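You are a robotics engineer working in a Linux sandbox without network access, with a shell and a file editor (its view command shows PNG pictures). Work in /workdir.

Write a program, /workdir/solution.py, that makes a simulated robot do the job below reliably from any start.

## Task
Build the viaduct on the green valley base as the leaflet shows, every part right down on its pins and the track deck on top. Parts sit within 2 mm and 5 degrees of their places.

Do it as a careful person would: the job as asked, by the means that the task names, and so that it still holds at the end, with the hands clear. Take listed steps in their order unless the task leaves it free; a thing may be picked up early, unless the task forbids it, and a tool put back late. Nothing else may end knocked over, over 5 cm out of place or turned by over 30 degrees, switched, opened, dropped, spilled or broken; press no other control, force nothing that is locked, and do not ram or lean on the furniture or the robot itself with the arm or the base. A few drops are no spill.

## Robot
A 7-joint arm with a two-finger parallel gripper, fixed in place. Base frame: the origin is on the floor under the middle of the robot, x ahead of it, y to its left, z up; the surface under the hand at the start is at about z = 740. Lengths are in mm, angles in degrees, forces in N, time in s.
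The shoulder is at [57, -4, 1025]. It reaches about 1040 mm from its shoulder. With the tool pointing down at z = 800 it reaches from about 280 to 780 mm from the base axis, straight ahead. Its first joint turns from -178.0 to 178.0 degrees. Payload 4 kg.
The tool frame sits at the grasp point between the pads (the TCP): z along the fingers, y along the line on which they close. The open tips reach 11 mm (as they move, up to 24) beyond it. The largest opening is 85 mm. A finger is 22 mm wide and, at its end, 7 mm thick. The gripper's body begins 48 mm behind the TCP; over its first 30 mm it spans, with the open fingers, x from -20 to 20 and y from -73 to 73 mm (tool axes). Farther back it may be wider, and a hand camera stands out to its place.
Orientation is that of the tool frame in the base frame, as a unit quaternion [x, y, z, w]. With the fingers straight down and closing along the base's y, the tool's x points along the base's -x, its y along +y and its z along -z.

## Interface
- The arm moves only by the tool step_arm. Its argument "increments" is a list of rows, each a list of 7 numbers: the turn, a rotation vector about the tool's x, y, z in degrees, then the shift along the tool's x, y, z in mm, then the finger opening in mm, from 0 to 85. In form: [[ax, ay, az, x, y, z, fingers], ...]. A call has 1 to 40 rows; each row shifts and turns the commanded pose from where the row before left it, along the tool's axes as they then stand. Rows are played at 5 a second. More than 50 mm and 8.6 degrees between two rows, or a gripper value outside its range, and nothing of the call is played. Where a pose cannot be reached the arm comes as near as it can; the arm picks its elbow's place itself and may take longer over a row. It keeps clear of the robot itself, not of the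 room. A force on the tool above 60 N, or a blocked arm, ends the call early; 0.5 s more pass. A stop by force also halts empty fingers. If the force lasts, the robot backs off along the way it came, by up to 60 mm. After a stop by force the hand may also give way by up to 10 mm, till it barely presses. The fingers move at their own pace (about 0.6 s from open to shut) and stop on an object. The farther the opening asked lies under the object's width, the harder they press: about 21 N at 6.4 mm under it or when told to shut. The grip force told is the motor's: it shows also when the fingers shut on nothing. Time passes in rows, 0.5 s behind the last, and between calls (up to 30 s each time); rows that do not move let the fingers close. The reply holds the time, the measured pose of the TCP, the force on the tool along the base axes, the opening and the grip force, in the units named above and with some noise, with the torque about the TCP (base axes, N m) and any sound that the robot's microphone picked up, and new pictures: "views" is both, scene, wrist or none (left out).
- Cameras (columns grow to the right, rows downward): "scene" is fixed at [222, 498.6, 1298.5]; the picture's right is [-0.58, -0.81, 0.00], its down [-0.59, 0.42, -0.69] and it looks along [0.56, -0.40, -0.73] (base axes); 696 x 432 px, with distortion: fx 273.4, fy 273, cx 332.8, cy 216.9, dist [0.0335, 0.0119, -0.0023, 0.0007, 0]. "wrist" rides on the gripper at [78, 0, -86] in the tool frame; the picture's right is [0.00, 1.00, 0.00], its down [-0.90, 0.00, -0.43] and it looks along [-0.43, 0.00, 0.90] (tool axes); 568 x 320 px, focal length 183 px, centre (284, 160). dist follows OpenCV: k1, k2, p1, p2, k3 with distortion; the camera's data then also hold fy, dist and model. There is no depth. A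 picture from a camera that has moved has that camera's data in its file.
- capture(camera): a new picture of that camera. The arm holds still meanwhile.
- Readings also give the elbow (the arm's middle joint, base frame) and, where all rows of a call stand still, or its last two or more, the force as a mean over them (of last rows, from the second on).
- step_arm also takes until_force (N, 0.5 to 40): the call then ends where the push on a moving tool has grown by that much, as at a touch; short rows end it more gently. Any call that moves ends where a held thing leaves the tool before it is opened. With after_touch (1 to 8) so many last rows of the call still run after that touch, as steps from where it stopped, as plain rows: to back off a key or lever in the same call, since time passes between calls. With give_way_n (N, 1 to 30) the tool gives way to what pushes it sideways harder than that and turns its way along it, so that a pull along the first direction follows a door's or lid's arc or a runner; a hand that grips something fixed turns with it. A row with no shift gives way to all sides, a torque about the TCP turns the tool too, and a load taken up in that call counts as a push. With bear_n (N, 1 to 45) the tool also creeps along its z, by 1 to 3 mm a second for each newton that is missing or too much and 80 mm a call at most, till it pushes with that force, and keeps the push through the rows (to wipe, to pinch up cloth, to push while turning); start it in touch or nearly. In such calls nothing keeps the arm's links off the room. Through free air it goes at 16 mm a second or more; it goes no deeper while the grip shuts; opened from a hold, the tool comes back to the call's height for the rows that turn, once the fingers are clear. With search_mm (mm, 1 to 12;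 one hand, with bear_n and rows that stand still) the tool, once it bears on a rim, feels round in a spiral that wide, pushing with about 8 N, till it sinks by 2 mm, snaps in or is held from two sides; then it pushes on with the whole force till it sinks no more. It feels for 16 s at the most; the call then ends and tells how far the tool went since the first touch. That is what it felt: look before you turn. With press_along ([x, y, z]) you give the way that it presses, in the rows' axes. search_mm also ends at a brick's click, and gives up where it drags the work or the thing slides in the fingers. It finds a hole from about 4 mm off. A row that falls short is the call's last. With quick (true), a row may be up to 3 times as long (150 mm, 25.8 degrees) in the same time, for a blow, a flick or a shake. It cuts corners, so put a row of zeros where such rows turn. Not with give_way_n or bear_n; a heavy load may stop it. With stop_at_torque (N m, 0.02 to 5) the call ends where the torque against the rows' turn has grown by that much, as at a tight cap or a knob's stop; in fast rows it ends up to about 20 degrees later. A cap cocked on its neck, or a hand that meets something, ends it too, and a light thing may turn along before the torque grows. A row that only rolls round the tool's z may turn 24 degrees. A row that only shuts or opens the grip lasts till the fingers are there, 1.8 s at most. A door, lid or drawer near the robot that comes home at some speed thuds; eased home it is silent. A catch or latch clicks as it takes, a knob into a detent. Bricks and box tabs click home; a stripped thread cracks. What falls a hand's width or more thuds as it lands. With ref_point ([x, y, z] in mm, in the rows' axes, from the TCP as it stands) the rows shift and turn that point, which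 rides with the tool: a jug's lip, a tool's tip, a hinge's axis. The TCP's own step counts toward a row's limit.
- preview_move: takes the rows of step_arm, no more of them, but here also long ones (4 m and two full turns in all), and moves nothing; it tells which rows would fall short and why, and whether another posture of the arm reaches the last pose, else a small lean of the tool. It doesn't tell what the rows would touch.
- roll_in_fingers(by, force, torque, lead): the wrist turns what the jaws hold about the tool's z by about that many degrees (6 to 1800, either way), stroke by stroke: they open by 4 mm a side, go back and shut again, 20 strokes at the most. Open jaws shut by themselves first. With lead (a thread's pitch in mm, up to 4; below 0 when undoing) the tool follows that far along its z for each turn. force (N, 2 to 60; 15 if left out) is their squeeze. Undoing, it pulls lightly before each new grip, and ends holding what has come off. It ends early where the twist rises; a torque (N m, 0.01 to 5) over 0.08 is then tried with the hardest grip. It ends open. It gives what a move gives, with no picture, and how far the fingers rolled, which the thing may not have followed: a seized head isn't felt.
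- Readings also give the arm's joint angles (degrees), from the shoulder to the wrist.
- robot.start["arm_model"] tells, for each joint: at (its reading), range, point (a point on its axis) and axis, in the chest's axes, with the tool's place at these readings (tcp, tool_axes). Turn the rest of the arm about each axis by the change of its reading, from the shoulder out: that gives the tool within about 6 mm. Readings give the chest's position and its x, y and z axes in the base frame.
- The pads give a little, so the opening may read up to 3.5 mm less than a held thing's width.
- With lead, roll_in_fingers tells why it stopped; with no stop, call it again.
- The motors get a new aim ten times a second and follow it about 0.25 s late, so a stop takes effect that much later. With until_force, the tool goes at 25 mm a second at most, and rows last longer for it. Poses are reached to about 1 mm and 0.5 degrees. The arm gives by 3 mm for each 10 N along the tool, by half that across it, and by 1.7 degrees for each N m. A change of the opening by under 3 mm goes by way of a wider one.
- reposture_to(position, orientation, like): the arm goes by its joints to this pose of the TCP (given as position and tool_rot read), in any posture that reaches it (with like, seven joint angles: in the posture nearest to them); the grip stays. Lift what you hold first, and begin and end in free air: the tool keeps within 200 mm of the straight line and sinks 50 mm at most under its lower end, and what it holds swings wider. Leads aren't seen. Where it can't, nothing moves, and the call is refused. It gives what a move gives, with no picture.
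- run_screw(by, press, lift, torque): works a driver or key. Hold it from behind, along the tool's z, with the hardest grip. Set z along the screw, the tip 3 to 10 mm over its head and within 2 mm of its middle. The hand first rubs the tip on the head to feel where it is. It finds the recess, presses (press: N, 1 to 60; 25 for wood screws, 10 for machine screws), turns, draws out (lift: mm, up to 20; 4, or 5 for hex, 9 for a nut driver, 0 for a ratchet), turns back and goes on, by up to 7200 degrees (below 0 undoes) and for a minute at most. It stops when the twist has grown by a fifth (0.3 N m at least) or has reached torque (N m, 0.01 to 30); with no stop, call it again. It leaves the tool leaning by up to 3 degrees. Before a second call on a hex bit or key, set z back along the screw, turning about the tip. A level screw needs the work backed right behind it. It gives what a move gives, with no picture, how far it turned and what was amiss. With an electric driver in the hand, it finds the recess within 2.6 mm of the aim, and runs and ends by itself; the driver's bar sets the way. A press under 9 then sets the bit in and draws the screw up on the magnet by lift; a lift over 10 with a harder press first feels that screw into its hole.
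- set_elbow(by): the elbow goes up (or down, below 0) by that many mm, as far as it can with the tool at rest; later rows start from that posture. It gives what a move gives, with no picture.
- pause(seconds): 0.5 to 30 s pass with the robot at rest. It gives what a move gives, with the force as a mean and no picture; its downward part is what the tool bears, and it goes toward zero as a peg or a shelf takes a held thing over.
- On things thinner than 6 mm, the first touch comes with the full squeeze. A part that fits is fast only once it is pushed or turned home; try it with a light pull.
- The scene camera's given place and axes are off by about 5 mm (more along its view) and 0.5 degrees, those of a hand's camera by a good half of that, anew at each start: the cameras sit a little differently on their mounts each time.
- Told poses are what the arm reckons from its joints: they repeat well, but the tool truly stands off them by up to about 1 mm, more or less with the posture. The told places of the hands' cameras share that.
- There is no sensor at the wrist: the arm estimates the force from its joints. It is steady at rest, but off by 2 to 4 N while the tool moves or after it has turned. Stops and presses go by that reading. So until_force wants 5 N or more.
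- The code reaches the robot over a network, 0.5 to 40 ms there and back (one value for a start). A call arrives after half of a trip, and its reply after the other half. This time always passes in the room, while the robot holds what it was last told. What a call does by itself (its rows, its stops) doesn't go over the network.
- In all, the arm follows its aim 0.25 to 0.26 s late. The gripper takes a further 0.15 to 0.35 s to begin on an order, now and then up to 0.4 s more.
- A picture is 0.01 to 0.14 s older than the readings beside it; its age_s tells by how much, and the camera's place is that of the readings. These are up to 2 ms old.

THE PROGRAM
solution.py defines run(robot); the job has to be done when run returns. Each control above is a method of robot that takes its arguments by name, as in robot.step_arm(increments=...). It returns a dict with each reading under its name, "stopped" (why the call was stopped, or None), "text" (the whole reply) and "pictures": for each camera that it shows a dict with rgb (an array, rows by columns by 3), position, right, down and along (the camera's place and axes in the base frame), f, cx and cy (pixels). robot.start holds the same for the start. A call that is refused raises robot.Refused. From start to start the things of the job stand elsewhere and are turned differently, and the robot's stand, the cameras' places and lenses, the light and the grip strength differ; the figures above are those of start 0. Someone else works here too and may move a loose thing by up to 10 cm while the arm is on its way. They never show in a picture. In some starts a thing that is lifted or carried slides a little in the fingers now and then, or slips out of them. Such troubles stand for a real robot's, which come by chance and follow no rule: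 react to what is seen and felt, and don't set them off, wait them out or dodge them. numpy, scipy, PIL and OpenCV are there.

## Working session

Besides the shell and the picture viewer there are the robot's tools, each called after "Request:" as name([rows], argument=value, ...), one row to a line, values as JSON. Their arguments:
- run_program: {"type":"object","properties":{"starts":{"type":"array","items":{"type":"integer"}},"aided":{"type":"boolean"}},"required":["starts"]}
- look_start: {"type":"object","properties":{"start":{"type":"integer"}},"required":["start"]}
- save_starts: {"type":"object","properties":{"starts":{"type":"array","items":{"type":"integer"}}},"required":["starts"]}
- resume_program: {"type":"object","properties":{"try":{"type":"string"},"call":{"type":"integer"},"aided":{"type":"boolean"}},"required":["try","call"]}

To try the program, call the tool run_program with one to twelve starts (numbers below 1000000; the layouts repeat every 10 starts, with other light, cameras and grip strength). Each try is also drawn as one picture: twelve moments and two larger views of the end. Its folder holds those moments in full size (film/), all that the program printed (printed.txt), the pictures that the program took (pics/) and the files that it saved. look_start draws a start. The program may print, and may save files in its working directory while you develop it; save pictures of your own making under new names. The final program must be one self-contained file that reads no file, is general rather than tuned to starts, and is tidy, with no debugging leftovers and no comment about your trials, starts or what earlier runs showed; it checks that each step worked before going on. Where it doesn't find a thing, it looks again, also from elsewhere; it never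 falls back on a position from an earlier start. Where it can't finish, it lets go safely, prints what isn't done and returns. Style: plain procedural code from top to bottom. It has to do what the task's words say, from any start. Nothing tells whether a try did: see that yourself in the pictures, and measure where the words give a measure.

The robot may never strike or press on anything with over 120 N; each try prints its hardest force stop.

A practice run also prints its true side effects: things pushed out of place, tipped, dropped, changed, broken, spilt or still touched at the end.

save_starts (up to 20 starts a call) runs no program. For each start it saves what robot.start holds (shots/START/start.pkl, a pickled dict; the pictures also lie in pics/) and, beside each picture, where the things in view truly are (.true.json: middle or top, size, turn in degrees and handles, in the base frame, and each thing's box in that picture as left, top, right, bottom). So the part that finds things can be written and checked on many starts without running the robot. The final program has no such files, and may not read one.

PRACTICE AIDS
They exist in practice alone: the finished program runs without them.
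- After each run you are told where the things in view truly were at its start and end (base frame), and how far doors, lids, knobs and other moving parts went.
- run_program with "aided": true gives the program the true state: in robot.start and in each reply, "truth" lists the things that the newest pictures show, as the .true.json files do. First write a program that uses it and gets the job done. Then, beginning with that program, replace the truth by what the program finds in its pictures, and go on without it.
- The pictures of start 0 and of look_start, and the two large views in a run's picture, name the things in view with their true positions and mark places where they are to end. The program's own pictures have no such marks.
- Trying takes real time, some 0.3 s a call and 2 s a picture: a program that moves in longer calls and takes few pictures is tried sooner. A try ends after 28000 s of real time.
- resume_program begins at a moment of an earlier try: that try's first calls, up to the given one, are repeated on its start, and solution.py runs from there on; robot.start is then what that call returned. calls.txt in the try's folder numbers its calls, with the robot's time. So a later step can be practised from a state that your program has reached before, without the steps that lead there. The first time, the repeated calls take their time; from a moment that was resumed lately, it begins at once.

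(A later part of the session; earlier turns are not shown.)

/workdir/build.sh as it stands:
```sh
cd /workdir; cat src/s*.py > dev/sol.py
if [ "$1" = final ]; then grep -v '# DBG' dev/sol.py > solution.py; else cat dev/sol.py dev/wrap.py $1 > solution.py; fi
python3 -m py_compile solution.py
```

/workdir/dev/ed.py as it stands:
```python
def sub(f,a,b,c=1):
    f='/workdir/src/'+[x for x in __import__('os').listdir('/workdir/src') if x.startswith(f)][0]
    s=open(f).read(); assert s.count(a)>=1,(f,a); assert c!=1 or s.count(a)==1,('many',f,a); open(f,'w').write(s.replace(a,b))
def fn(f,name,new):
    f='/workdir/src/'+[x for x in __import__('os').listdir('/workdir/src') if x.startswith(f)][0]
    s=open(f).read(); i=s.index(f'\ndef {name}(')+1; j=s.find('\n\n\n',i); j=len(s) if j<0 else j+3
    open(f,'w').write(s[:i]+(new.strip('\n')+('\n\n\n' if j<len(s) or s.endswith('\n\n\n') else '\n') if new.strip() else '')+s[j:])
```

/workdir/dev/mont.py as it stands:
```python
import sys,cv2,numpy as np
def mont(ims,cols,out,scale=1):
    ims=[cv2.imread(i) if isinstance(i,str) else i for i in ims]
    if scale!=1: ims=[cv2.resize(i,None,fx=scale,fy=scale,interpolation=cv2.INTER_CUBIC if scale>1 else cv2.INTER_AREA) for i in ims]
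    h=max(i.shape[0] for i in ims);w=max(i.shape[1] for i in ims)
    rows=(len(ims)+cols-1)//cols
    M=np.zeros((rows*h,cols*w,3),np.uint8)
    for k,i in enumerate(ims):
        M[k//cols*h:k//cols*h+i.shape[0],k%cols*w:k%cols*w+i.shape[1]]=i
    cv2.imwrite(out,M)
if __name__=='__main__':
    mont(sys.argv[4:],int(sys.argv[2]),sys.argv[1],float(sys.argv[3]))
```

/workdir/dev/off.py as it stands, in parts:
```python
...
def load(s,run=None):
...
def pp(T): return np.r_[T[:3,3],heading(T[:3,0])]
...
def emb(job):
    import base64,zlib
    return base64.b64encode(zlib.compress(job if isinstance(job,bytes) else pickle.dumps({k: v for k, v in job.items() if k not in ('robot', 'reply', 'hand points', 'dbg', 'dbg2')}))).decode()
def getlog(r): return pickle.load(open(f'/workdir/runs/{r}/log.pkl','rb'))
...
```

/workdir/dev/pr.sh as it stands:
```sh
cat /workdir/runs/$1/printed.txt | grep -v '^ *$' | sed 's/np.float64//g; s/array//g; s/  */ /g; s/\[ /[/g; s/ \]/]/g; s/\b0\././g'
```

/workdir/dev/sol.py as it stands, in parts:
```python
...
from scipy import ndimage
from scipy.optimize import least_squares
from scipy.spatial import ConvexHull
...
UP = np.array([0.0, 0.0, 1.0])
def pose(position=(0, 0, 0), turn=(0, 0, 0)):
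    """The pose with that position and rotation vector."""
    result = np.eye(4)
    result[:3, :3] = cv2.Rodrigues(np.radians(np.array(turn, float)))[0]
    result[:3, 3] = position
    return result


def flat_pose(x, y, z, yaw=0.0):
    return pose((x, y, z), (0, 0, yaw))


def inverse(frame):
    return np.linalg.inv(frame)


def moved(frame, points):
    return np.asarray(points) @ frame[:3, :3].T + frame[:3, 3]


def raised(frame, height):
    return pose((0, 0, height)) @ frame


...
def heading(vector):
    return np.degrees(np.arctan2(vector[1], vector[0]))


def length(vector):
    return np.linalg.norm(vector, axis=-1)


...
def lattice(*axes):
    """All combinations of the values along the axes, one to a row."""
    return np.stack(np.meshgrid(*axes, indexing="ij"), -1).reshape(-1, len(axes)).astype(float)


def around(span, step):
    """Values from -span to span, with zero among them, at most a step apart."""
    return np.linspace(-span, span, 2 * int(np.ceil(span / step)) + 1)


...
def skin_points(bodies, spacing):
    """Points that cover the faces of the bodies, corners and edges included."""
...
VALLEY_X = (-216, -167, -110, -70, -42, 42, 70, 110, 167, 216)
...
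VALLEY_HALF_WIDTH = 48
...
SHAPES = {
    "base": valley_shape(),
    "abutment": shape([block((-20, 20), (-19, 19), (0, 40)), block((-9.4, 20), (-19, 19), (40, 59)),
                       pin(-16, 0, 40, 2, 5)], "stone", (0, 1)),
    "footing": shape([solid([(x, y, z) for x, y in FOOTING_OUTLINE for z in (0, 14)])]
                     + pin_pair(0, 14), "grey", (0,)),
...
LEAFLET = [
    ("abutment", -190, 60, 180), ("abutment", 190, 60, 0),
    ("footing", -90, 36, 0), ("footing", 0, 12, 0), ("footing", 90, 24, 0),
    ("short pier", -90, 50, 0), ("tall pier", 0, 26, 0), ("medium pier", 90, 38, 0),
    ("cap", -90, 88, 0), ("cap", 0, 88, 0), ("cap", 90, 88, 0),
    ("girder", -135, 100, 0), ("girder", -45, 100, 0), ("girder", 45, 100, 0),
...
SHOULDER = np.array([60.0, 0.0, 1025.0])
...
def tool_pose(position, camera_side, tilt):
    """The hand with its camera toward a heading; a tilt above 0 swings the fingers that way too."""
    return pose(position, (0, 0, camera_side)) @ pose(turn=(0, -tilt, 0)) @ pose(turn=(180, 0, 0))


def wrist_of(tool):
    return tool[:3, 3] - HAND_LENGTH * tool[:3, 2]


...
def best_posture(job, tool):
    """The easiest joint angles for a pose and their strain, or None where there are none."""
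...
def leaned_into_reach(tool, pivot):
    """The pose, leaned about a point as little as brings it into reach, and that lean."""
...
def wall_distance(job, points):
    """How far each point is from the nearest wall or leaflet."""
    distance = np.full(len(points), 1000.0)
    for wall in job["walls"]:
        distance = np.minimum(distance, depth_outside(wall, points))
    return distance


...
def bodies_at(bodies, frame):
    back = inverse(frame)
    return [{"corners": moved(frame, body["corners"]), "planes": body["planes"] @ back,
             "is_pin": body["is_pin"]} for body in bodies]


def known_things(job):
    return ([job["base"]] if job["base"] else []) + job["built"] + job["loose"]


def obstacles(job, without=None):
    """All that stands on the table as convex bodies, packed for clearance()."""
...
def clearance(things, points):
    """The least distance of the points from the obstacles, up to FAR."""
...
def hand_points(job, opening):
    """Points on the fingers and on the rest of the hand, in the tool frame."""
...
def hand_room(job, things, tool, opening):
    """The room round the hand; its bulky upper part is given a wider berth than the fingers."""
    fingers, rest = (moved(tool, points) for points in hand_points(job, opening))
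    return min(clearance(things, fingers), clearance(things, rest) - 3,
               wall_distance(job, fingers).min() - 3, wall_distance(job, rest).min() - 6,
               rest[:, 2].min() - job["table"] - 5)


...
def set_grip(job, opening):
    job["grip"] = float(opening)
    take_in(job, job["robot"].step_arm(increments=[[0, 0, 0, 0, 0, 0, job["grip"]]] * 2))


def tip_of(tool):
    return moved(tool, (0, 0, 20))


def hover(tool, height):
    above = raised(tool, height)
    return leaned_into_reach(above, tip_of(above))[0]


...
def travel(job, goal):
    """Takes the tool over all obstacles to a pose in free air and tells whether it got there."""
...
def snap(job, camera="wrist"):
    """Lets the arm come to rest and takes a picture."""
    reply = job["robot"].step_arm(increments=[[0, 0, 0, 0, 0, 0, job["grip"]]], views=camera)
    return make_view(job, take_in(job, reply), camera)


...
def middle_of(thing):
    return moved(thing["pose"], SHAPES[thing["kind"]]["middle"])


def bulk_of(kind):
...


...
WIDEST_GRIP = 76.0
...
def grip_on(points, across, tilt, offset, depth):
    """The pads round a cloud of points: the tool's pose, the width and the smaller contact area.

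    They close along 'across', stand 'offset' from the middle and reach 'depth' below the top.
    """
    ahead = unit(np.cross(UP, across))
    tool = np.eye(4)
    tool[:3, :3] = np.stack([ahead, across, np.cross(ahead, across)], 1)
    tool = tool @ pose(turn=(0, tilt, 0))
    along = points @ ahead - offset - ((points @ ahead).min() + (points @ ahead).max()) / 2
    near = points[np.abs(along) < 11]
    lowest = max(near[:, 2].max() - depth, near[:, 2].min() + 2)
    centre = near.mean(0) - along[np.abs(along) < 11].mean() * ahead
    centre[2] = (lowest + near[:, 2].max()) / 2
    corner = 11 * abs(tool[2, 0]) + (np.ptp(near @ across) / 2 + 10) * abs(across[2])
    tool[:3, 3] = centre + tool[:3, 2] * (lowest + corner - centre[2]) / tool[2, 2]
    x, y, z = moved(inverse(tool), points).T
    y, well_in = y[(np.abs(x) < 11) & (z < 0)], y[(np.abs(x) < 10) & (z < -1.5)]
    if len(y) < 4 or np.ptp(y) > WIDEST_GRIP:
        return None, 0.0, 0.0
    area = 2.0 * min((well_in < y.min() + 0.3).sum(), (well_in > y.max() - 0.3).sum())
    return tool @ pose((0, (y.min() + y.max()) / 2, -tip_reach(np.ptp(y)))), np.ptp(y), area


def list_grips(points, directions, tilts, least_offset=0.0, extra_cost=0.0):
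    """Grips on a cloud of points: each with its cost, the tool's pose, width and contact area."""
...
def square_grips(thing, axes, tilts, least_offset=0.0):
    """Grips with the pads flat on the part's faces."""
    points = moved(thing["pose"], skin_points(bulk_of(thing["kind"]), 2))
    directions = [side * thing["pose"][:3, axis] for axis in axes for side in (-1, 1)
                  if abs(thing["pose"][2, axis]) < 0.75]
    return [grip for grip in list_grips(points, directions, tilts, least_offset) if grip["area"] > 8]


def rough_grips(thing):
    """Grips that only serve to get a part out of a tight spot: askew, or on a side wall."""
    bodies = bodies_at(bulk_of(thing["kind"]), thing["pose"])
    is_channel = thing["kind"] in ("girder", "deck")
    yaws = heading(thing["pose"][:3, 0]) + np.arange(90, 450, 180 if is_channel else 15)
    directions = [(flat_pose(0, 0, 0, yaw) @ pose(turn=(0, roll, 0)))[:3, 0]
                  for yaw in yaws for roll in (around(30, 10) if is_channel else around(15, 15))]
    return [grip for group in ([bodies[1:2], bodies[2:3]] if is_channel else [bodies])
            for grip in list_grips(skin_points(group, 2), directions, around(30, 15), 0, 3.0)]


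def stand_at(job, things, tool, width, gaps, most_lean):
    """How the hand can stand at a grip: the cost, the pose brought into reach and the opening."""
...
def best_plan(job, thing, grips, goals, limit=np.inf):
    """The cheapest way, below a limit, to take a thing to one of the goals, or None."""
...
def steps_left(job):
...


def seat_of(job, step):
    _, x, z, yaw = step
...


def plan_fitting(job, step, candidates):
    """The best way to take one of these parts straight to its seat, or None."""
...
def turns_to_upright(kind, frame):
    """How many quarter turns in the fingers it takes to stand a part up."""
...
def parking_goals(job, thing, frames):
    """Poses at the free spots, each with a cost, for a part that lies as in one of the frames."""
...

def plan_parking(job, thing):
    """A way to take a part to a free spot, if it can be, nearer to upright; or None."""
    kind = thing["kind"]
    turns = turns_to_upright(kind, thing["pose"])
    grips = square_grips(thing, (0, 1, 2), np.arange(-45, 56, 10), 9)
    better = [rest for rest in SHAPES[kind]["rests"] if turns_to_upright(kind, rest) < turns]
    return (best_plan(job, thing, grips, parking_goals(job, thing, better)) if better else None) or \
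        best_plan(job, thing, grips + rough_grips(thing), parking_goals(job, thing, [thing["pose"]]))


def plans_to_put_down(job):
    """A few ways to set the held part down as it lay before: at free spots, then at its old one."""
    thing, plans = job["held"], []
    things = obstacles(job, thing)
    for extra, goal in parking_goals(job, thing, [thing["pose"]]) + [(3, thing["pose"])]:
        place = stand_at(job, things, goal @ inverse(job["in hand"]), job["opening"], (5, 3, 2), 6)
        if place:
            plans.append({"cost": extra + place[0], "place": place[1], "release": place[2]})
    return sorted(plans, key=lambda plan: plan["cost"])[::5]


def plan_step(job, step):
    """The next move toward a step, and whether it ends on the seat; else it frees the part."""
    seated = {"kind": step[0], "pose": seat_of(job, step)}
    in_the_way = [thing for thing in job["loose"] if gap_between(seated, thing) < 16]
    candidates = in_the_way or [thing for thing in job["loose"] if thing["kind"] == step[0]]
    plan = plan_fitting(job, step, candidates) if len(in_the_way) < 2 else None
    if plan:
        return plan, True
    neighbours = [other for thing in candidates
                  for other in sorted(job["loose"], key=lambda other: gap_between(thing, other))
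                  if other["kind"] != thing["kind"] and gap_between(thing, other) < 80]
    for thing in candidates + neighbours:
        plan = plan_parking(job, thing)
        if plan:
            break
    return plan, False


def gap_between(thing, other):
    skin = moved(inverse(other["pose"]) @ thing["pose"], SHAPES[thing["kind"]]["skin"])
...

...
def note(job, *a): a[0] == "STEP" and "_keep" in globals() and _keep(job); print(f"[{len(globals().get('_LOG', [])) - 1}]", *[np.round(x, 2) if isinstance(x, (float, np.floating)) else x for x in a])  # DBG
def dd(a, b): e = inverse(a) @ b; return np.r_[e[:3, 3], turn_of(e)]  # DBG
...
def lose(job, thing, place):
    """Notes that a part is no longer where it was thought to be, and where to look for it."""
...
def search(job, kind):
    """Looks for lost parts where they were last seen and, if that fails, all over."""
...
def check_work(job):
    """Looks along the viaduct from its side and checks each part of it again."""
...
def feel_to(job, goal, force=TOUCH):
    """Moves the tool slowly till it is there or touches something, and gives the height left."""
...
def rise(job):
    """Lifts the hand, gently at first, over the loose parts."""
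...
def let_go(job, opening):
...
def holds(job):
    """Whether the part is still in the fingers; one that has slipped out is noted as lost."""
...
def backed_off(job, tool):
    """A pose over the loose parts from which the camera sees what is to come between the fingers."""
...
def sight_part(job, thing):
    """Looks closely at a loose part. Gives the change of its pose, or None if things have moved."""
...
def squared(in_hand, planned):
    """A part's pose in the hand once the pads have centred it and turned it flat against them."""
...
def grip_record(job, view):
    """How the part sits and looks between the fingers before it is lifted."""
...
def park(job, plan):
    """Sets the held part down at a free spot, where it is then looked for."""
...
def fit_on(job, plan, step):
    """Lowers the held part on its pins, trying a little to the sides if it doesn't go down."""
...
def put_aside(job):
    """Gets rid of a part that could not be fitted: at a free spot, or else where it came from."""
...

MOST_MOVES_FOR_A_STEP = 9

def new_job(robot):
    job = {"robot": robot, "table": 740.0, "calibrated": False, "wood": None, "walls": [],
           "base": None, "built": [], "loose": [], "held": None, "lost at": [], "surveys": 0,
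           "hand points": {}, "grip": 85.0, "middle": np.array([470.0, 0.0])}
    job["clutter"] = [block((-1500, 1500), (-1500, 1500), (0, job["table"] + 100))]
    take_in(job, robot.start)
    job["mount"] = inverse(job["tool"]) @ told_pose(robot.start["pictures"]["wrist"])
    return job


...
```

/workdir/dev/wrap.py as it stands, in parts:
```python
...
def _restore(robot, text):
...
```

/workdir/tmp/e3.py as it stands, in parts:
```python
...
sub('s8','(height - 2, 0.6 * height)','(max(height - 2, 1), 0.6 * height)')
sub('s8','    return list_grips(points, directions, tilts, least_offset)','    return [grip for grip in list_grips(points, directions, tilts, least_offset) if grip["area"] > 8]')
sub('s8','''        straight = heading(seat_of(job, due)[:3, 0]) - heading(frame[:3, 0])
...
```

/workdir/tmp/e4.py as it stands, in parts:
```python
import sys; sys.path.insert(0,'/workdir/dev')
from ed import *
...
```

View /workdir/tmp/a.png

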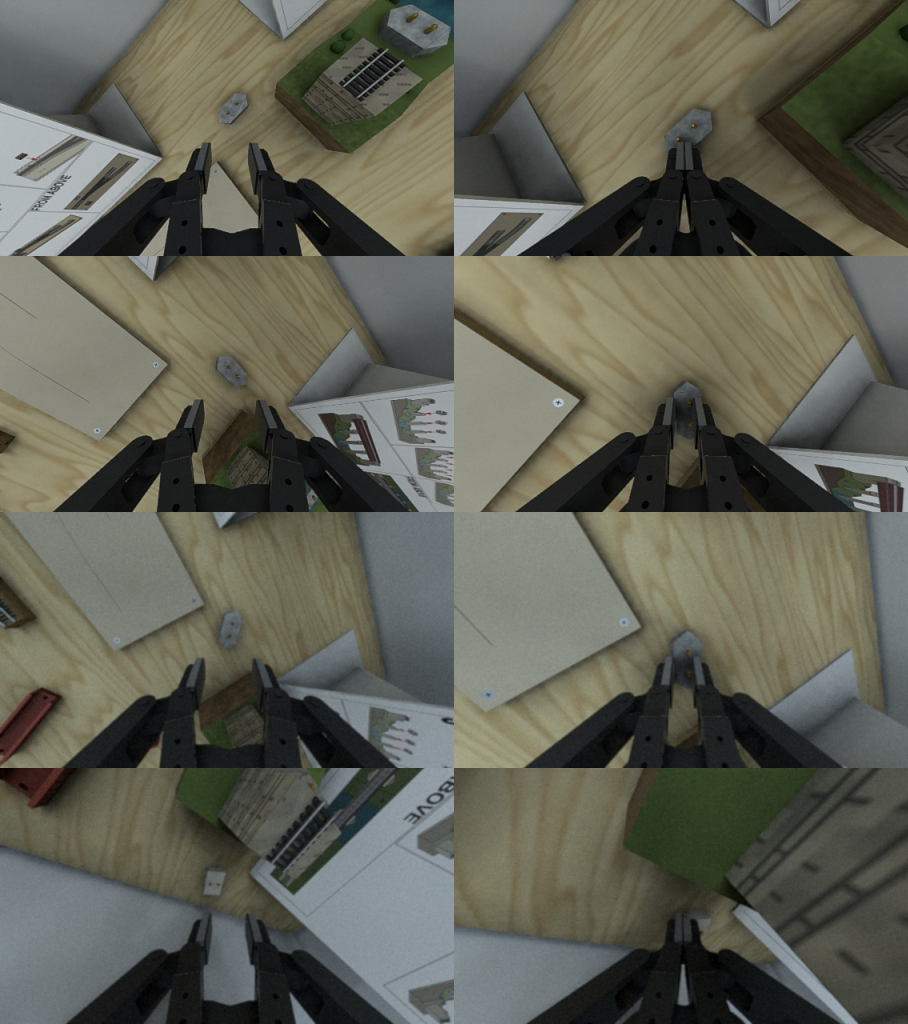

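```bash
cd /workdir && cat > tmp/e5.py <<'E'
import sys; sys.path.insert(0,'/workdir/dev')
from ed import *
sub('s8','''    y, well_in = y[(np.abs(x) < 11) & (z < 0)], y[(np.abs(x) < 10) & (z < -1.5)]
    if len(y) < 4 or np.ptp(y) > WIDEST_GRIP:
        return None, 0.0, 0.0
    area = 2.0 * min((well_in < y.min() + 0.3).sum(), (well_in > y.max() - 0.3).sum())
''','''    y, *further_out = (y[(np.abs(x - aside) < 11) & (z < -out)]
                       for aside, out in ((0, 0), (0, 4), (-4, 0), (4, 0)))
    if (min(map(len, further_out)) < 4 or np.ptp(y) > WIDEST_GRIP
            or min(map(np.ptp, further_out)) < np.ptp(y) - 2.5):
        return None, 0.0, 0.0
    area = 2.0 * min((y < y.min() + 0.3).sum(), (y > y.max() - 0.3).sum())
''')
sub('s8','''reach 'depth' below the top.
''','''reach 'depth' below the top.
    There is no grip where they would meet a wedge and squeeze it out.
''')
sub('s8','    return [grip for grip in list_grips(points, directions, tilts, least_offset) if grip["area"] > 8]','    return list_grips(points, directions, tilts, least_offset)')
sub('s8','around(15, 15))]','around(14, 7))]')
sub('s8','directions, around(30, 15), 0, 3.0)','directions, around(45, 15), 0, 3.0)')
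sub('s8','''def plans_to_put_down(''','''def fingers_behind(job, skin, way, turned):
    """The shut hand, turned as given, with its tips low behind a part; and how high they touch it."""
    points = moved(turned, hand_points(job, 0)[0])
    lift = skin[:, 2].min() + 3 - points[:, 2].min()
    low = points[points[:, 2] + lift < skin[:, 2].max()]
    front = low[low @ way > (low @ way).max() - 2].mean(0)
    behind = skin.mean(0) + way * (((skin - skin.mean(0)) @ way).min() - 5)
    return pose((*(behind - front)[:2], lift)) @ turned, front[2] + lift - skin[:, 2].min()


def plan_shoving(job, thing):
    """A way to shove a part that can't be gripped toward open ground, or None."""
    things = obstacles(job, thing)
    skin = moved(thing["pose"], skin_points(bulk_of(thing["kind"]), 4))
    needed = min(clearance(things, skin + 3 * UP), 5) - 1
    inward = heading(job["middle"] - middle_of(thing)[:2])
    best, limit = None, np.inf
    for turn in sorted(around(90, 15), key=abs):
        way = flat_pose(0, 0, 0, inward + turn)[:3, 0]
        if min(clearance(things, skin + 3 * UP + far * way) for far in range(10, 71, 10)) < needed:
            continue
        for side, tilt, roll in lattice(range(0, 360, 30), around(45, 15), around(30, 15)):
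            turned = tool_pose((0, 0, 0), inward + side, tilt) @ pose(turn=(roll, 0, 0))
            tool, height = fingers_behind(job, skin, way, turned)
            cost = (turn / 40) ** 2 + (tilt / 35) ** 2 + (roll / 25) ** 2 + height / 8
            start = cost < limit and stand_at(job, things, tool, 0, (0,), 3)
            if start and cost + start[0] < limit and all(
                    stand_at(job, things, pose(far * way) @ start[1], 0, (0,), 1)
                    for far in (20, 40, 60)):
                limit = cost + start[0]
                best = {"cost": limit, "thing": thing, "pick": start[1], "opening": 0, "shove": 60 * way}
    return best


def plans_to_put_down(''')
fn('s8','plan_parking','''
def plan_parking(job, thing, limit):
    """A way to take a part to a free spot, if it can be, nearer to upright; or None."""
    kind = thing["kind"]
    turns = turns_to_upright(kind, thing["pose"])
    grips = square_grips(thing, (0, 1, 2), np.arange(-45, 56, 10), 9)
    better = [rest for rest in SHAPES[kind]["rests"] if turns_to_upright(kind, rest) < turns]
    plan = best_plan(job, thing, grips, parking_goals(job, thing, better), limit + 3) if better else None
    return plan or best_plan(job, thing, grips + rough_grips(thing),
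                             parking_goals(job, thing, [thing["pose"]]), limit)
''')
fn('s8','plan_step','''
def plan_step(job, step):
    """The next move toward a step and its plan: to fit a part, or else to get at one."""
    seated = {"kind": step[0], "pose": seat_of(job, step)}
    in_the_way = [thing for thing in job["loose"] if gap_between(seated, thing) < 16]
    candidates = in_the_way or [thing for thing in job["loose"] if thing["kind"] == step[0]]
    plan = len(in_the_way) < 2 and plan_fitting(job, step, candidates)
    if plan:
        return "fit", plan
    neighbours = [other for thing in candidates
                  for other in sorted(job["loose"], key=lambda other: gap_between(thing, other))
                  if other["kind"] != thing["kind"] and gap_between(thing, other) < 80]
    for thing in candidates + neighbours:
        plan = (plan_parking(job, thing, 9 - job["misses"]) or plan_shoving(job, thing)
                or plan_parking(job, thing, np.inf))
        if plan:
            return "shove" if "shove" in plan else "park", plan
    return None, None
''')
fn('s9','pick','''
def reach_for(job, plan):
    """Looks closely at the part and lowers the fingers to it. Tells whether they are there."""
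    thing = plan["thing"]
    set_grip(job, plan["opening"])
    change = sight_part(job, thing) if travel(job, backed_off(job, plan["pick"])) else None
    if change is None:
        note(job, "NO PICK")  # DBG
        return False
    goal = change @ plan["pick"]
    if feel_to(job, raised(goal, 30)) < 3 and feel_to(job, goal) < 3:
        return True
    note(job, "BAD REACH", dd(goal, job["tool"]), job["reply"]["contact_force"])  # DBG
    back_away(job, plan)
    return False


def back_away(job, plan):
    """Leaves a part that was not where, or not as, it was expected."""
    let_go(job, plan["opening"])
    lose(job, plan["thing"], middle_of(plan["thing"]))
    job["misses"] += 1


def shove(job, plan):
    feel_to(job, pose(plan["shove"]) @ job["tool"])
    rise(job)
    lose(job, plan["thing"], middle_of(plan["thing"]) + plan["shove"])


def pick(job, plan, squarely):
    """Grips the part that is between the fingers, lifts it and tells whether it is held."""
    set_grip(job, 0)
    view = snap(job)
    note(job, "  grip", job["opening"], plan["width"])  # DBG
    if not (0.8 if squarely else 0.6) * plan["width"] < job["opening"] < plan["width"] + 4:
        note(job, "BAD GRIP")  # DBG
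        back_away(job, plan)
        return False
    in_hand = inverse(job["tool"]) @ plan["thing"]["pose"]
    job["held"] = plan["thing"]
    job["in hand"] = squared(in_hand, plan["in hand"]) if squarely else in_hand
    job["gripped"] = grip_record(job, view)
    rise(job)
    return holds(job)
''')
fn('s9','build','''
def make_move(job, step):
    """Does one thing toward a step. Parts that can't be got at are looked for anew."""
    search(job, step[0])
    move, plan = plan_step(job, step)
    note(job, "STEP", step[:2], move, plan and (plan["thing"]["kind"], middle_of(plan["thing"])[:2].round(), plan["thing"]["pose"][2, :3].round(1), round(plan["cost"], 1)))  # DBG
    if not move:
        job["loose"] = [thing for thing in job["loose"] if thing["kind"] != step[0]]
    elif not reach_for(job, plan):
        return
    elif move == "shove":
        shove(job, plan)
    elif move == "park" and pick(job, plan, False):
        park(job, plan)
        put_aside(job)
    elif move == "fit" and pick(job, plan, True):
        fit_on(job, plan, step)
        put_aside(job)
        if not job["held"] and (step in steps_left(job) or not steps_left(job)):
            check_work(job)


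def build(job):
    """Works through the leaflet until it is done or one step has had all its tries."""
    moves = {step: 0 for step in LEAFLET}
    while steps_left(job) and not job["held"]:
        step = steps_left(job)[0]
        if moves[step] == MOST_MOVES_FOR_A_STEP:
            break
        if moves[step] == 0:
            job["misses"] = 0
        moves[step] += 1
        make_move(job, step)
''')
sub('s9','MOST_MOVES_FOR_A_STEP = 9','MOST_MOVES_FOR_A_STEP = 14')
sub('s9','"surveys": 0,\n','"surveys": 0, "misses": 0,\n')
E
python3 tmp/e5.py && bash build.sh && cd dev && cat > t25.py <<'E'
from off import *
def desc(job,T): 
    L=inverse(job['front'])@T;return f"side{heading(np.cross(UP,L[:3,1]))-90:5.0f} tilt{np.degrees(np.arcsin(T[2,0])):4.0f} roll{np.degrees(np.arcsin(T[2,1])):4.0f}"
for a in sys.argv[1:]:
    r,i=a.split(':')
    job=pickle.loads(pickle.load(open(f'../runs/{r}/jobs.pkl','rb'))[int(i)]); job['hand points']={}; job['misses']=0; step=steps_left(job)[0]
    print(a,step)
    for k in range(5):
        t0=time.time();move,plan=plan_step(job,step)
        if not plan: print('   NO PLAN',round(time.time()-t0)); break
        u=plan['thing']
        print('  ',move,u['kind'],pp(inverse(job['front'])@u['pose']).round(),'c',round(plan['cost'],1),'w',round(plan.get('width',0)),desc(job,plan['pick']),'room',round(hand_room(job,obstacles(job,u),plan['pick'],plan['opening']),1),round(time.time()-t0),'s')
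        if move=='fit': break
        u['pose']=plan['goal'] if move=='park' else pose(plan['shove'])@u['pose']
E
export OMP_NUM_THREADS=1; (python3 t25.py 013_start35:134 013_start35:160 013_start35:186 013_start35:234 013_start38:295 013_start38:320 > ../tmp/o1.txt 2>&1 & python3 t25.py 013_start37:218 $(for s in 34 35 38; do bash pr.sh 013_start$s | grep "STEP.*False" | head -1 | sed "s/\[\([0-9]*\)\].*/013_start$s:\1/"; done) > ../tmp/o2.txt 2>&1; wait); cat ../tmp/o1.txt ../tmp/o2.txt | sed 's/  */ /g'
```

```text
013_start35:134 ('footing', 90, 24, 0)
 shove footing [-270. 76. 0. 94.] c 4.0 w 0 side -20 tilt 45 roll 0 room 9.2 4 s
 shove footing [-260. 17. 0. 94.] c 4.5 w 0 side 74 tilt 0 roll 30 room 6.6 3 s
 fit footing [-261. -43. 0. 94.] c 7.3 w 26 side -266 tilt 1 roll 2 room 1.4 0 s
013_start35:160 ('footing', 90, 24, 0)
 shove footing [-269. 81. 0. 86.] c 5.4 w 0 side -21 tilt 45 roll -0 room 4.9 4 s
 park footing [-275. 22. 0. 86.] c 7.8 w 47 side -34 tilt 30 roll -7 room 8.3 3 s
 fit footing [-140. -320. 0. -0.] c 3.1 w 26 side 0 tilt 0 roll 0 room 22.0 1 s
013_start35:186 ('footing', 90, 24, 0)
 NO PLAN 8
013_start35:234 ('footing', 90, 24, 0)
 shove footing [-264. 77. 0. 37.] c 7.6 w 0 side -252 tilt -14 roll 31 room 4.1 5 s
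 fit footing [-286. 21. 0. 37.] c 5.4 w 26 side 37 tilt 20 roll 0 room 7.2 0 s
013_start38:295 ('cap', 90, 88, 0)
 NO PLAN 7
013_start38:320 ('cap', 90, 88, 0)
 NO PLAN 8
013_start37:218 ('cap', 90, 88, 0)
 NO PLAN 7
013_start34:377 ('girder', 135, 100, 0)
 park girder [ -9. -73. 0. -174.] c 6.4 w 4 side -84 tilt 0 roll -10 room 5.1 3 s
 fit girder [-220. -380. 0. 0.] c 0.5 w 23 side -90 tilt 0 roll 0 room 22.0 0 s
013_start35:107 ('footing', 90, 24, 0)
 park footing [-275. 10. 0. 93.] c 7.4 w 46 side -222 tilt -15 roll 7 room 6.9 3 s
 fit footing [-140. -320. 0. -0.] c 3.1 w 26 side -0 tilt 0 roll 0 room 22.0 1 s
013_start38:105 ('footing', 90, 24, 0)
 park footing [-293. 48. 0. 48.] c 7.1 w 27 side 48 tilt 16 roll 8 room 8.5 3 s
 fit footing [-220. -360. 0. 0.] c 3.1 w 26 side -180 tilt 0 roll 0 room 22.0 1 s
```

```bash
cd /workdir/dev && cat >> off.py <<'E'
def getjob(a):
    r,i=a.split(':'); J=pickle.load(open(f'../runs/{r}/jobs.pkl','rb')); job=pickle.loads(J[max(k for k in J if k<=int(i))]); job['hand points']={}; job.setdefault('misses',0); return job
def topview(job,c,R=170,sc=1.3,tool=None,op=0):
    F=inverse(job['front']); c=moved(F,c); n=int(2*R*sc); im=np.full((n,n,3),255,np.uint8)
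    px=lambda p:((moved(F,p)[...,:2]-c[:2])*(1,-1)*sc+n/2).astype(np.int32)
    g=lattice(range(n),range(n)); P=moved(job['front'],np.c_[(g[:,1]-n/2)/sc+c[0],-(g[:,0]-n/2)/sc+c[1],0*g[:,0]])
    im[(wall_distance(job,P)<0).reshape(n,n)]=(255,200,200); im[(np.abs(length(P[:,:2])%100)<1).reshape(n,n)]=(200,200,200)
    for b in job['clutter']: cv2.fillConvexPoly(im,cv2.convexHull(px(b['corners'])),(0,160,255))
    for t in known_things(job):
        for b in bodies_at(SHAPES[t['kind']]['bodies'],t['pose']): cv2.polylines(im,[cv2.convexHull(px(b['corners']))],True,(0,0,0))
    if tool is not None:
        for p in np.concatenate(hand_points(job,op)):
            q=moved(tool,p)
            if q[2]<job['table']+125: cv2.circle(im,tuple(px(q).tolist()),1,(0,0,255) if q[2]<job['table']+62 else (0,200,0))
    return im
E
python3 - <<'E'
from off import *
ims=[]
for a in '013_start35:186 013_start38:295 013_start37:218'.split():
    job=getjob(a); step=steps_left(job)[0]; t=[t for t in job['loose'] if t['kind']==step[0]][0]
    ims.append(topview(job,middle_of(t)))
mont(ims,3,'../tmp/a.png',1)
E
```

```text
(no output)
```

View /workdir/tmp/a.png

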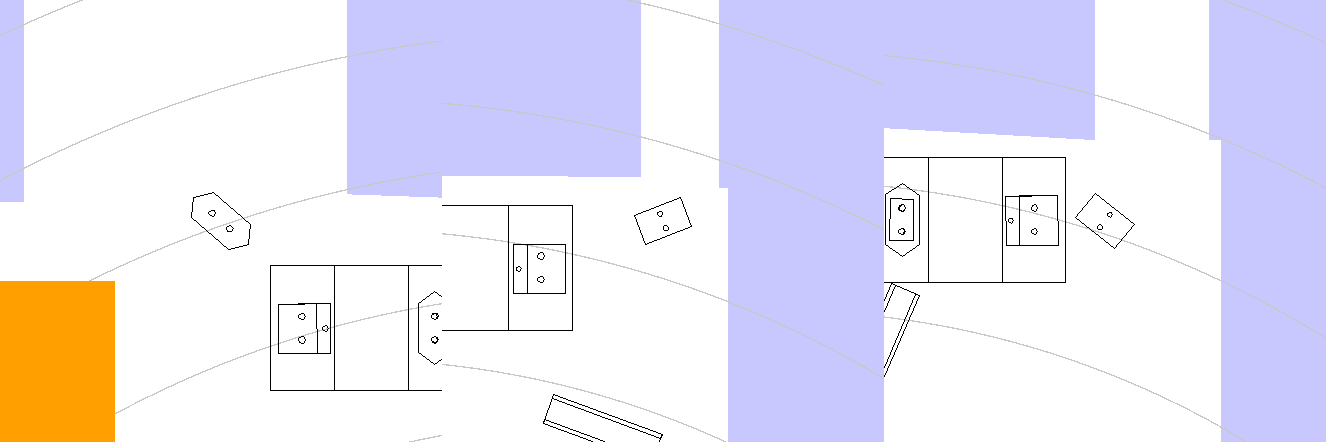

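```bash
cd /workdir/dev && cat > t26.py <<'E'
from off import *
rng=np.random.default_rng(0)
for a in sys.argv[1:]:
    job=getjob(a); step=steps_left(job)[0]; t=[t for t in job['loose'] if t['kind']==step[0]][0]
    th=obstacles(job,t); skin=moved(t["pose"], skin_points(bulk_of(t["kind"]), 4)); pts=moved(t["pose"], skin_points(bulk_of(t["kind"]), 2)); away=heading(job['front'][:3,1])
    R=[];G=[];t0=time.time()
    for k in range(12000):
        side,tilt,roll,w=rng.uniform(-180,180),rng.uniform(-60,60),rng.uniform(-40,40),rng.uniform(-45,45)
        T=tool_pose((0,0,0),away+side,tilt)@pose(turn=(roll,0,0))
        if length(wrist_of(pose(middle_of(t))@T)-SHOULDER)>760: continue
        tool,h=fingers_behind(job,skin,flat_pose(0,0,0,away+180+w)[:3,0],T)
        if best_posture(job,tool): R.append((hand_room(job,th,tool,0),side,tilt,roll,w,h,bool(best_posture(job,hover(tool,70)))))
        tool,wd,ar=grip_on(pts,(flat_pose(0,0,0,away+side-90)@pose(turn=(0,roll/2,0)))[:3,0],tilt,0,10)
        if wd and best_posture(job,tool): G.append((hand_room(job,th,tool,wd+5),side,tilt,roll/2,wd))
    R=np.array(sorted(R)[::-1]);G=np.array(sorted(G)[::-1]);print(a,time.time()-t0,(R[:,0]>1).sum(),(G[:,0]>1).sum());print(R[:20:4].round());print(G[:12:4].round())
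E
export OMP_NUM_THREADS=1; python3 t26.py 013_start35:186 013_start38:295 013_start37:218
```

```text
013_start35:186 6.7286083698272705 133 0
[[  16. -163.  -35.   16.   37.   13.    1.]
 [  14.   17.   37.  -20.   34.   13.    1.]
 [  13.   22.   40.  -29.   11.   12.    1.]
 [  12.    6.   38.  -14.   -4.   14.    1.]
 [  11. -154.  -33.   18.   44.   13.    1.]]
[[  -6.   -1.   26.   -0.   46.]
 [  -9. -118.  -26.    5.   30.]
 [ -10.  157.  -41.   -0.   51.]]
013_start38:295 10.167203187942505 0 0
[[ -2.  48.  10. -29.  -7.  11.   1.]
 [ -3.  43.   5. -31. -22.  11.   1.]
 [ -4.  62.   4. -20.  22.   8.   1.]
 [ -5. 134. -27. -21.  38.  10.   1.]
 [ -5.  76.   1. -22.   6.   8.   1.]]
[[ -5. 134. -14.  -4.  35.]
 [-10. 105. -16.  -8.  27.]
 [-10. 122. -26.  -7.  28.]]
013_start37:218 14.613539934158325 5 0
[[  7. 110. -11. -38.  -2.  12.   1.]
 [  1. 116. -14. -18. -40.   9.   1.]
 [ -1.  54.   4. -12. -39.  10.   1.]
 [ -2. 103.  -4. -40. -13.  12.   1.]
 [ -3.  96.   3. -32.   8.  11.   1.]]
[[ -0. 106.   1.  -6.  45.]
 [ -4.  74.  -2.  -7.  35.]
 [ -5.  84.  -7.  -4.  41.]]
```

```bash
cd /workdir && cat > tmp/e6.py <<'E'
import sys; sys.path.insert(0,'/workdir/dev')
from ed import *
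sub('s1','import least_squares','import differential_evolution, least_squares')
fn('s8','plan_shoving','''
def plan_shoving(job, thing):
    """A way to shove a part that can't be gripped toward open ground, or None."""
    things = obstacles(job, thing)
    skin = moved(thing["pose"], skin_points(bulk_of(thing["kind"]), 4))
    needed = min(clearance(things, skin + 3 * UP), 4) - 1
    inward = heading(job["middle"] - middle_of(thing)[:2])

    def shove_at(turn, side, tilt, roll):
        way = flat_pose(0, 0, 0, inward + turn)[:3, 0]
        turned = tool_pose((0, 0, 0), inward + side, tilt) @ pose(turn=(roll, 0, 0))
        return way, *fingers_behind(job, skin, way, turned)

    def trouble(way, tool, far):
        tool = pose(far * way) @ tool
        found = best_posture(job, raised(tool, 6)) and best_posture(job, hover(tool, 70))
        return ((found[1] if found else 30 + leaned_into_reach(tool, tip_of(tool))[1])
                + (max(8 - hand_room(job, things, tool, 0), 0) / 4) ** 2
                + 3 * max(needed - clearance(things, skin + 3 * UP + far * way), 0))

    def cost(angles):
        way, tool, height = shove_at(*angles)
        return (np.sum((angles / (40, np.inf, 40, 30)) ** 2) + height / 8
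                + max(trouble(way, tool, far) for far in (0, 30)))

    best = differential_evolution(cost, [(-100, 100), (0, 360), (-55, 55), (-42, 42)], "rand1bin",
                                  maxiter=45, popsize=20, seed=job["misses"], polish=False)
    way, tool, _ = shove_at(*best.x)
    far = 30
    while far < 70 and trouble(way, tool, far + 10) < max(trouble(way, tool, 30), 3):
        far += 10
    plan = {"cost": best.fun, "thing": thing, "pick": tool, "opening": 0, "shove": far * way}
    return plan if best.fun < 14 else None
''')
E
python3 tmp/e6.py && bash build.sh && cd dev; sed -i "s/round(plan.get('width',0))/round(plan.get('width') or length(plan['shove']))/" t25.py;  export OMP_NUM_THREADS=1; (python3 t25.py 013_start35:134 013_start35:186 013_start37:218  > ../tmp/o1.txt 2>&1 & python3 t25.py 013_start38:295 013_start38:320 > ../tmp/o2.txt 2>&1; wait); cat ../tmp/o1.txt ../tmp/o2.txt | sed 's/  */ /g'
```

```text
013_start35:134 ('footing', 90, 24, 0)
Traceback (most recent call last):
TypeError: plan_shoving.<locals>.cost() takes 1 positional argument but 9 were given

The above exception was the direct cause of the following exception:

Traceback (most recent call last):
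 File "/workdir/dev/t25.py", line 9, in <module>
 t0=time.time();move,plan=plan_step(job,step)
 ~~~~~~~~~^^^^^^^^^^
 File "/workdir/dev/sol.py", line 1514, in plan_step
 plan = (plan_parking(job, thing, 9 - job["misses"]) or plan_shoving(job, thing)
 ~~~~~~~~~~~~^^^^^^^^^^^^
 File "/workdir/dev/sol.py", line 1481, in plan_shoving
 best = differential_evolution(cost, [(-100, 100), (0, 360), (-55, 55), (-42, 42)], "rand1bin",
RuntimeError: The map-like callable must be of the form f(func, iterable), returning a sequence of numbers the same length as 'iterable'
013_start38:295 ('cap', 90, 88, 0)
Traceback (most recent call last):
TypeError: plan_shoving.<locals>.cost() takes 1 positional argument but 9 were given

The above exception was the direct cause of the following exception:

Traceback (most recent call last):
 File "/workdir/dev/t25.py", line 9, in <module>
 t0=time.time();move,plan=plan_step(job,step)
 ~~~~~~~~~^^^^^^^^^^
 File "/workdir/dev/sol.py", line 1514, in plan_step
 plan = (plan_parking(job, thing, 9 - job["misses"]) or plan_shoving(job, thing)
 ~~~~~~~~~~~~^^^^^^^^^^^^
 File "/workdir/dev/sol.py", line 1481, in plan_shoving
 best = differential_evolution(cost, [(-100, 100), (0, 360), (-55, 55), (-42, 42)], "rand1bin",
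RuntimeError: The map-like callable must be of the form f(func, iterable), returning a sequence of numbers the same length as 'iterable'
```

```bash
cd /workdir && python3 - <<'E'
import sys; sys.path.insert(0,'/workdir/dev')
from ed import *
sub('s8','''(-42, 42)], "rand1bin",
                                  maxiter=45, popsize=20, seed=job["misses"], polish=False)''','''(-42, 42)],
                                  strategy="rand1bin", maxiter=60, popsize=20, recombination=0.9,
                                  seed=job["misses"], polish=False)''')
E
bash build.sh && cd dev; export OMP_NUM_THREADS=1; (python3 t25.py 013_start35:134 013_start35:186 013_start37:218  > ../tmp/o1.txt 2>&1 & python3 t25.py 013_start38:295 013_start38:320 > ../tmp/o2.txt 2>&1; wait); tail -qn 14 ../tmp/o1.txt ../tmp/o2.txt | sed 's/  */ /g'
```

```text
013_start35:134 ('footing', 90, 24, 0)
 shove footing [-270. 76. 0. 94.] c 2.0 w 30 side 26 tilt 29 roll 5 room 11.4 16 s
 shove footing [-250. 54. 0. 94.] c 4.4 w 70 side 53 tilt 6 roll 38 room 7.7 27 s
 park footing [-251. -16. 0. 94.] c 7.6 w 33 side -251 tilt -15 roll 7 room 9.9 5 s
 fit footing [-140. -320. 0. -0.] c 3.1 w 26 side 0 tilt 0 roll 0 room 22.0 1 s
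013_start35:186 ('footing', 90, 24, 0)
 shove footing [-254. 82. 0. 49.] c 3.1 w 30 side 19 tilt 30 roll 21 room 10.4 22 s
 shove footing [-243. 55. 0. 49.] c 8.8 w 40 side -245 tilt -29 roll 26 room 5.8 21 s
 shove footing [-212. 80. 0. 49.] c 10.4 w 30 side -169 tilt -25 roll -24 room 1.7 23 s
 shove footing [-182. 87. 0. 49.] c 13.1 w 60 side -150 tilt -27 roll 17 room -2.6 20 s
 shove footing [-123. 93. 0. 49.] c 10.9 w 30 side -9 tilt 13 roll -24 room -1.1 21 s
013_start37:218 ('cap', 90, 88, 0)
 shove cap [246. -1. 0. 51.] c 4.7 w 70 side -248 tilt -6 roll 35 room 4.9 30 s
 fit cap [244. -71. 0. 51.] c 3.2 w 24 side 51 tilt 10 roll 0 room 3.0 0 s
013_start38:295 ('cap', 90, 88, 0)
 shove cap [286. 36. 0. 111.] c 8.3 w 30 side 56 tilt -1 roll 24 room -1.7 18 s
 park cap [275. 8. 0. 111.] c 8.5 w 30 side -234 tilt -15 roll 7 room 3.8 3 s
 fit cap [-220. -360. 0. 0.] c 0.6 w 38 side -90 tilt 0 roll 0 room 22.0 0 s
013_start38:320 ('cap', 90, 88, 0)
 shove cap [282. 51. 0. -65.] c 9.3 w 30 side 65 tilt -3 roll 26 room -1.4 24 s
 shove cap [272. 23. 0. -65.] c 9.0 w 30 side 46 tilt 12 roll 13 room -2.3 25 s
 park cap [269. -7. 0. -65.] c 7.8 w 25 side -245 tilt 0 roll 7 room 1.7 4 s
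 fit cap [-220. -360. 0. 0.] c 0.6 w 38 side -90 tilt 0 roll 0 room 22.0 0 s
```

```bash
cd /workdir && python3 - <<'E'
import sys; sys.path.insert(0,'/workdir/dev')
from ed import *
sub('s8','''    inward = heading(job["middle"] - middle_of(thing)[:2])
''','''    inward = heading(open_ground(job, middle_of(thing)) - middle_of(thing))
''')
sub('s8','''def fingers_behind(''','''def open_ground(job, point):
    """Where a part at this point is best shoved to: past the base's end, or to the middle."""
    x, y, _ = moved(inverse(job["front"]), point)
    beside_base = abs(x) > max(VALLEY_X) and y > -1.5 * VALLEY_HALF_WIDTH
    return moved(job["front"], (np.sign(x) * 280, y - 130, 0) if beside_base else (x / 2, -240, 0))


def fingers_behind(''')
sub('s8','[(-100, 100), (0, 360)','[(-60, 60), (0, 360)')
sub('s8','(angles / (40, np.inf, 40, 30))','(angles / (25, np.inf, 40, 30))')
sub('s8','maxiter=60','maxiter=45')
E
bash build.sh && cd dev; export OMP_NUM_THREADS=1; (python3 t25.py 013_start35:134 013_start35:186 013_start37:218  > ../tmp/o1.txt 2>&1 & python3 t25.py 013_start38:295 013_start38:320 > ../tmp/o2.txt 2>&1; wait); tail -qn 14 ../tmp/o1.txt ../tmp/o2.txt | sed 's/  */ /g'; cat x2.py | cut -c1-200 | head -20
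```

```text
013_start35:134 ('footing', 90, 24, 0)
 shove footing [-270. 76. 0. 94.] c 2.4 w 40 side 25 tilt 26 roll 17 room 10.4 27 s
 shove footing [-271. 36. 0. 94.] c 2.3 w 70 side 80 tilt 1 roll 25 room 6.8 19 s
 fit footing [-274. -34. 0. 94.] c 7.4 w 26 side -266 tilt 10 roll 1 room 3.1 0 s
013_start35:186 ('footing', 90, 24, 0)
 shove footing [-254. 82. 0. 49.] c 3.4 w 30 side 17 tilt 29 roll 24 room 8.6 22 s
 shove footing [-253. 52. 0. 49.] c 3.8 w 70 side 80 tilt -9 roll 38 room 5.4 24 s
 fit footing [-269. -16. 0. 49.] c 5.9 w 26 side 49 tilt 10 roll 0 room 4.4 1 s
013_start37:218 ('cap', 90, 88, 0)
 shove cap [246. -1. 0. 51.] c 4.6 w 70 side -248 tilt -8 roll 41 room 5.5 23 s
 park cap [254. -70. 0. 51.] c 5.5 w 38 side -39 tilt 45 roll 0 room 3.7 3 s
 fit cap [-220. -340. 0. -0.] c 0.8 w 38 side -90 tilt 0 roll 0 room 22.0 0 s
013_start38:295 ('cap', 90, 88, 0)
 shove cap [286. 36. 0. 111.] c 6.5 w 30 side 52 tilt 5 roll 21 room -0.8 26 s
 park cap [282. 6. 0. 111.] c 8.3 w 31 side -234 tilt -15 roll 7 room 4.5 4 s
 fit cap [-220. -360. 0. 0.] c 0.6 w 38 side -90 tilt 0 roll 0 room 22.0 0 s
013_start38:320 ('cap', 90, 88, 0)
 shove cap [282. 51. 0. -65.] c 12.3 w 30 side 41 tilt 13 roll 29 room -3.2 20 s
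 park cap [276. 21. 0. -65.] c 8.7 w 31 side -230 tilt -15 roll 7 room 4.7 4 s
 fit cap [-220. -360. 0. 60.] c 0.6 w 38 side -30 tilt 0 roll 0 room 22.0 0 s
def _run(robot):
    job=_restore(robot,'eJxrYJlqIMgABrVTNHpYSxKTclKn9IjlleYWVOrFJ+cXperlluaUZCYWFSVWTulhK05OzEksmjJ5Sg8rWA2QTimpLEgFiTClWUzp7GifEjRFw5u5h9Fmip+fn9d/IAAT3gwlU5KcOfYqGlttk2x3mNIGVNfDBTQuM6kosSQ1ZUoGSwZ7
    B=job['base']['pose']
    for x in (-180,0,180):
        look_at(job,moved(B,(x,0,115)),0,65,170)
        look_at(job,moved(B,(x,0,120)),0,20,170)
```

```bash
cd /workdir/dev && cat > mkx.py <<'E'
from off import *
n=int(sys.argv[1]); D={}
for a in sys.argv[2:]:
    r,i=a.split(':'); D[tuple(np.round(getlog(r)[int(i)][2]['position']).tolist())]=emb(getjob(a))
open('x.py','w').write(f'''
_D={D!r}
def _run(robot):
    job=_restore(robot,_D[min(_D,key=lambda p:length(np.array(p)-robot.start['position']))])
    global LEAFLET, steps_left
    todo=steps_left(job)[:{n}]
    for k in range(14):
        if any(s in steps_left(job) for s in todo) and not job['held']: make_move(job,steps_left(job)[0])
''')
E
python3 mkx.py 1 013_start35:186 013_start37:218 013_start38:295 && cd .. && bash build.sh dev/x.py
```

```text
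(no output)
```

Request:
resume_program(try="013_start35", call=186)

```text
start 35: the program ran to its end; ended at 592 s after 94 calls; force stops 0; side effects: none; picture: runs/014_start35/film.png
truly, at the start (base frame, mm): stone abutment middle [448.0, -155.0, 771.0], turned 5.0 degrees; stone abutment middle [629.0, 359.0, 771.0], turned -176.0 degrees; pier footing middle [780.0, 318.0, 751.0], turned 3.0 degrees; short stone pier middle [654.0, -243.0, 763.0], turned 141.0 degrees; pier cap middle [478.0, 43.0, 748.0], turned -75.0 degrees; pier footing middle [649.0, 75.0, 751.0], turned 79.0 degrees; tall stone pier middle [731.0, -205.0, 775.0], turned -37.0 degrees; pier cap middle [673.0, -99.0, 748.0], turned 24.0 degrees; pier footing middle [647.0, 243.0, 751.0], turned -18.0 degrees; medium stone pier middle [616.0, -143.0, 769.0], turned -95.0 degrees; pier cap middle [535.0, -183.0, 748.0], turned 31.0 degrees; girder span middle [675.0, 1.0, 748.0], turned -30.0 degrees; girder span middle [441.0, 293.0, 748.0], turned -175.0 degrees; girder span middle [395.0, 68.0, 748.0], turned -29.0 degrees; girder span middle [456.0, -62.0, 748.0], turned 154.0 degrees; track deck middle [557.0, 113.0, 748.0], turned -92.0 degrees
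truly, at the end (base frame, mm): stone abutment middle [770.0, -147.0, 831.0], turned -90.0 degrees; stone abutment middle [770.0, 233.0, 831.0], turned 90.0 degrees; pier footing middle [770.0, -47.0, 775.0], turned -89.0 degrees; short stone pier middle [654.0, -243.0, 763.0], turned 141.0 degrees; pier cap middle [478.0, 43.0, 748.0], turned -75.0 degrees; pier footing middle [770.0, 43.0, 763.0], turned -90.0 degrees; tall stone pier middle [731.0, -205.0, 775.0], turned -37.0 degrees; pier cap middle [673.0, -99.0, 748.0], turned 24.0 degrees; pier footing middle [770.0, 133.0, 787.0], turned 90.0 degrees; medium stone pier middle [616.0, -143.0, 769.0], turned -95.0 degrees; pier cap middle [535.0, -183.0, 748.0], turned 31.0 degrees; girder span middle [675.0, 1.0, 748.0], turned -30.0 degrees; girder span middle [441.0, 293.0, 748.0], turned -175.0 degrees; girder span middle [395.0, 68.0, 748.0], turned -29.0 degrees; girder span middle [456.0, -62.0, 748.0], turned 154.0 degrees; track deck middle [557.0, 113.0, 748.0], turned -92.0 degrees
```

Request:
resume_program(try="013_start37", call=218)

```text
start 37: the program ran to its end; ended at 628 s after 68 calls; force stops 0; side effects: none; picture: runs/015_start37/film.png
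truly, at the start (base frame, mm): stone abutment middle [463.0, 14.0, 771.0], turned 24.0 degrees; stone abutment middle [791.0, 287.0, 771.0], turned 57.0 degrees; pier footing middle [441.0, 160.0, 751.0], turned -89.0 degrees; short stone pier middle [538.0, -290.0, 763.0], turned 148.0 degrees; pier cap middle [507.0, -117.0, 748.0], turned -8.0 degrees; pier footing middle [429.0, 226.0, 751.0], turned 101.0 degrees; tall stone pier middle [422.0, -115.0, 775.0], turned -84.0 degrees; pier cap middle [663.0, -4.0, 748.0], turned 4.0 degrees; pier footing middle [631.0, 286.0, 751.0], turned 118.0 degrees; medium stone pier middle [638.0, -202.0, 769.0], turned -69.0 degrees; pier cap middle [769.0, -254.0, 748.0], turned -39.0 degrees; girder span middle [662.0, 99.0, 748.0], turned -102.0 degrees; girder span middle [719.0, 228.0, 748.0], turned 5.0 degrees; girder span middle [412.0, -211.0, 748.0], turned 17.0 degrees; girder span middle [676.0, -82.0, 748.0], turned 156.0 degrees; track deck middle [563.0, -27.0, 748.0], turned -88.0 degrees
truly, at the end (base frame, mm): stone abutment middle [770.0, -197.0, 831.0], turned -90.0 degrees; stone abutment middle [770.0, 183.0, 831.0], turned 90.0 degrees; pier footing middle [770.0, 83.0, 787.0], turned -90.0 degrees; short stone pier middle [770.0, 83.0, 813.0], turned -90.0 degrees; pier cap middle [770.0, -7.0, 836.0], turned 90.0 degrees; pier footing middle [770.0, -7.0, 763.0], turned -90.0 degrees; tall stone pier middle [771.0, -7.0, 801.0], turned 90.0 degrees; pier cap middle [770.0, 83.0, 836.0], turned 90.0 degrees; pier footing middle [770.0, -97.0, 775.0], turned 90.0 degrees; medium stone pier middle [771.0, -97.0, 807.0], turned 90.0 degrees; pier cap middle [771.0, -97.0, 836.0], turned -89.0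 degrees; girder span middle [662.0, 99.0, 748.0], turned -102.0 degrees; girder span middle [719.0, 228.0, 748.0], turned 5.0 degrees; girder span middle [412.0, -211.0, 748.0], turned 17.0 degrees; girder span middle [676.0, -82.0, 748.0], turned 156.0 degrees; track deck middle [563.0, -27.0, 748.0], turned -88.0 degrees
```

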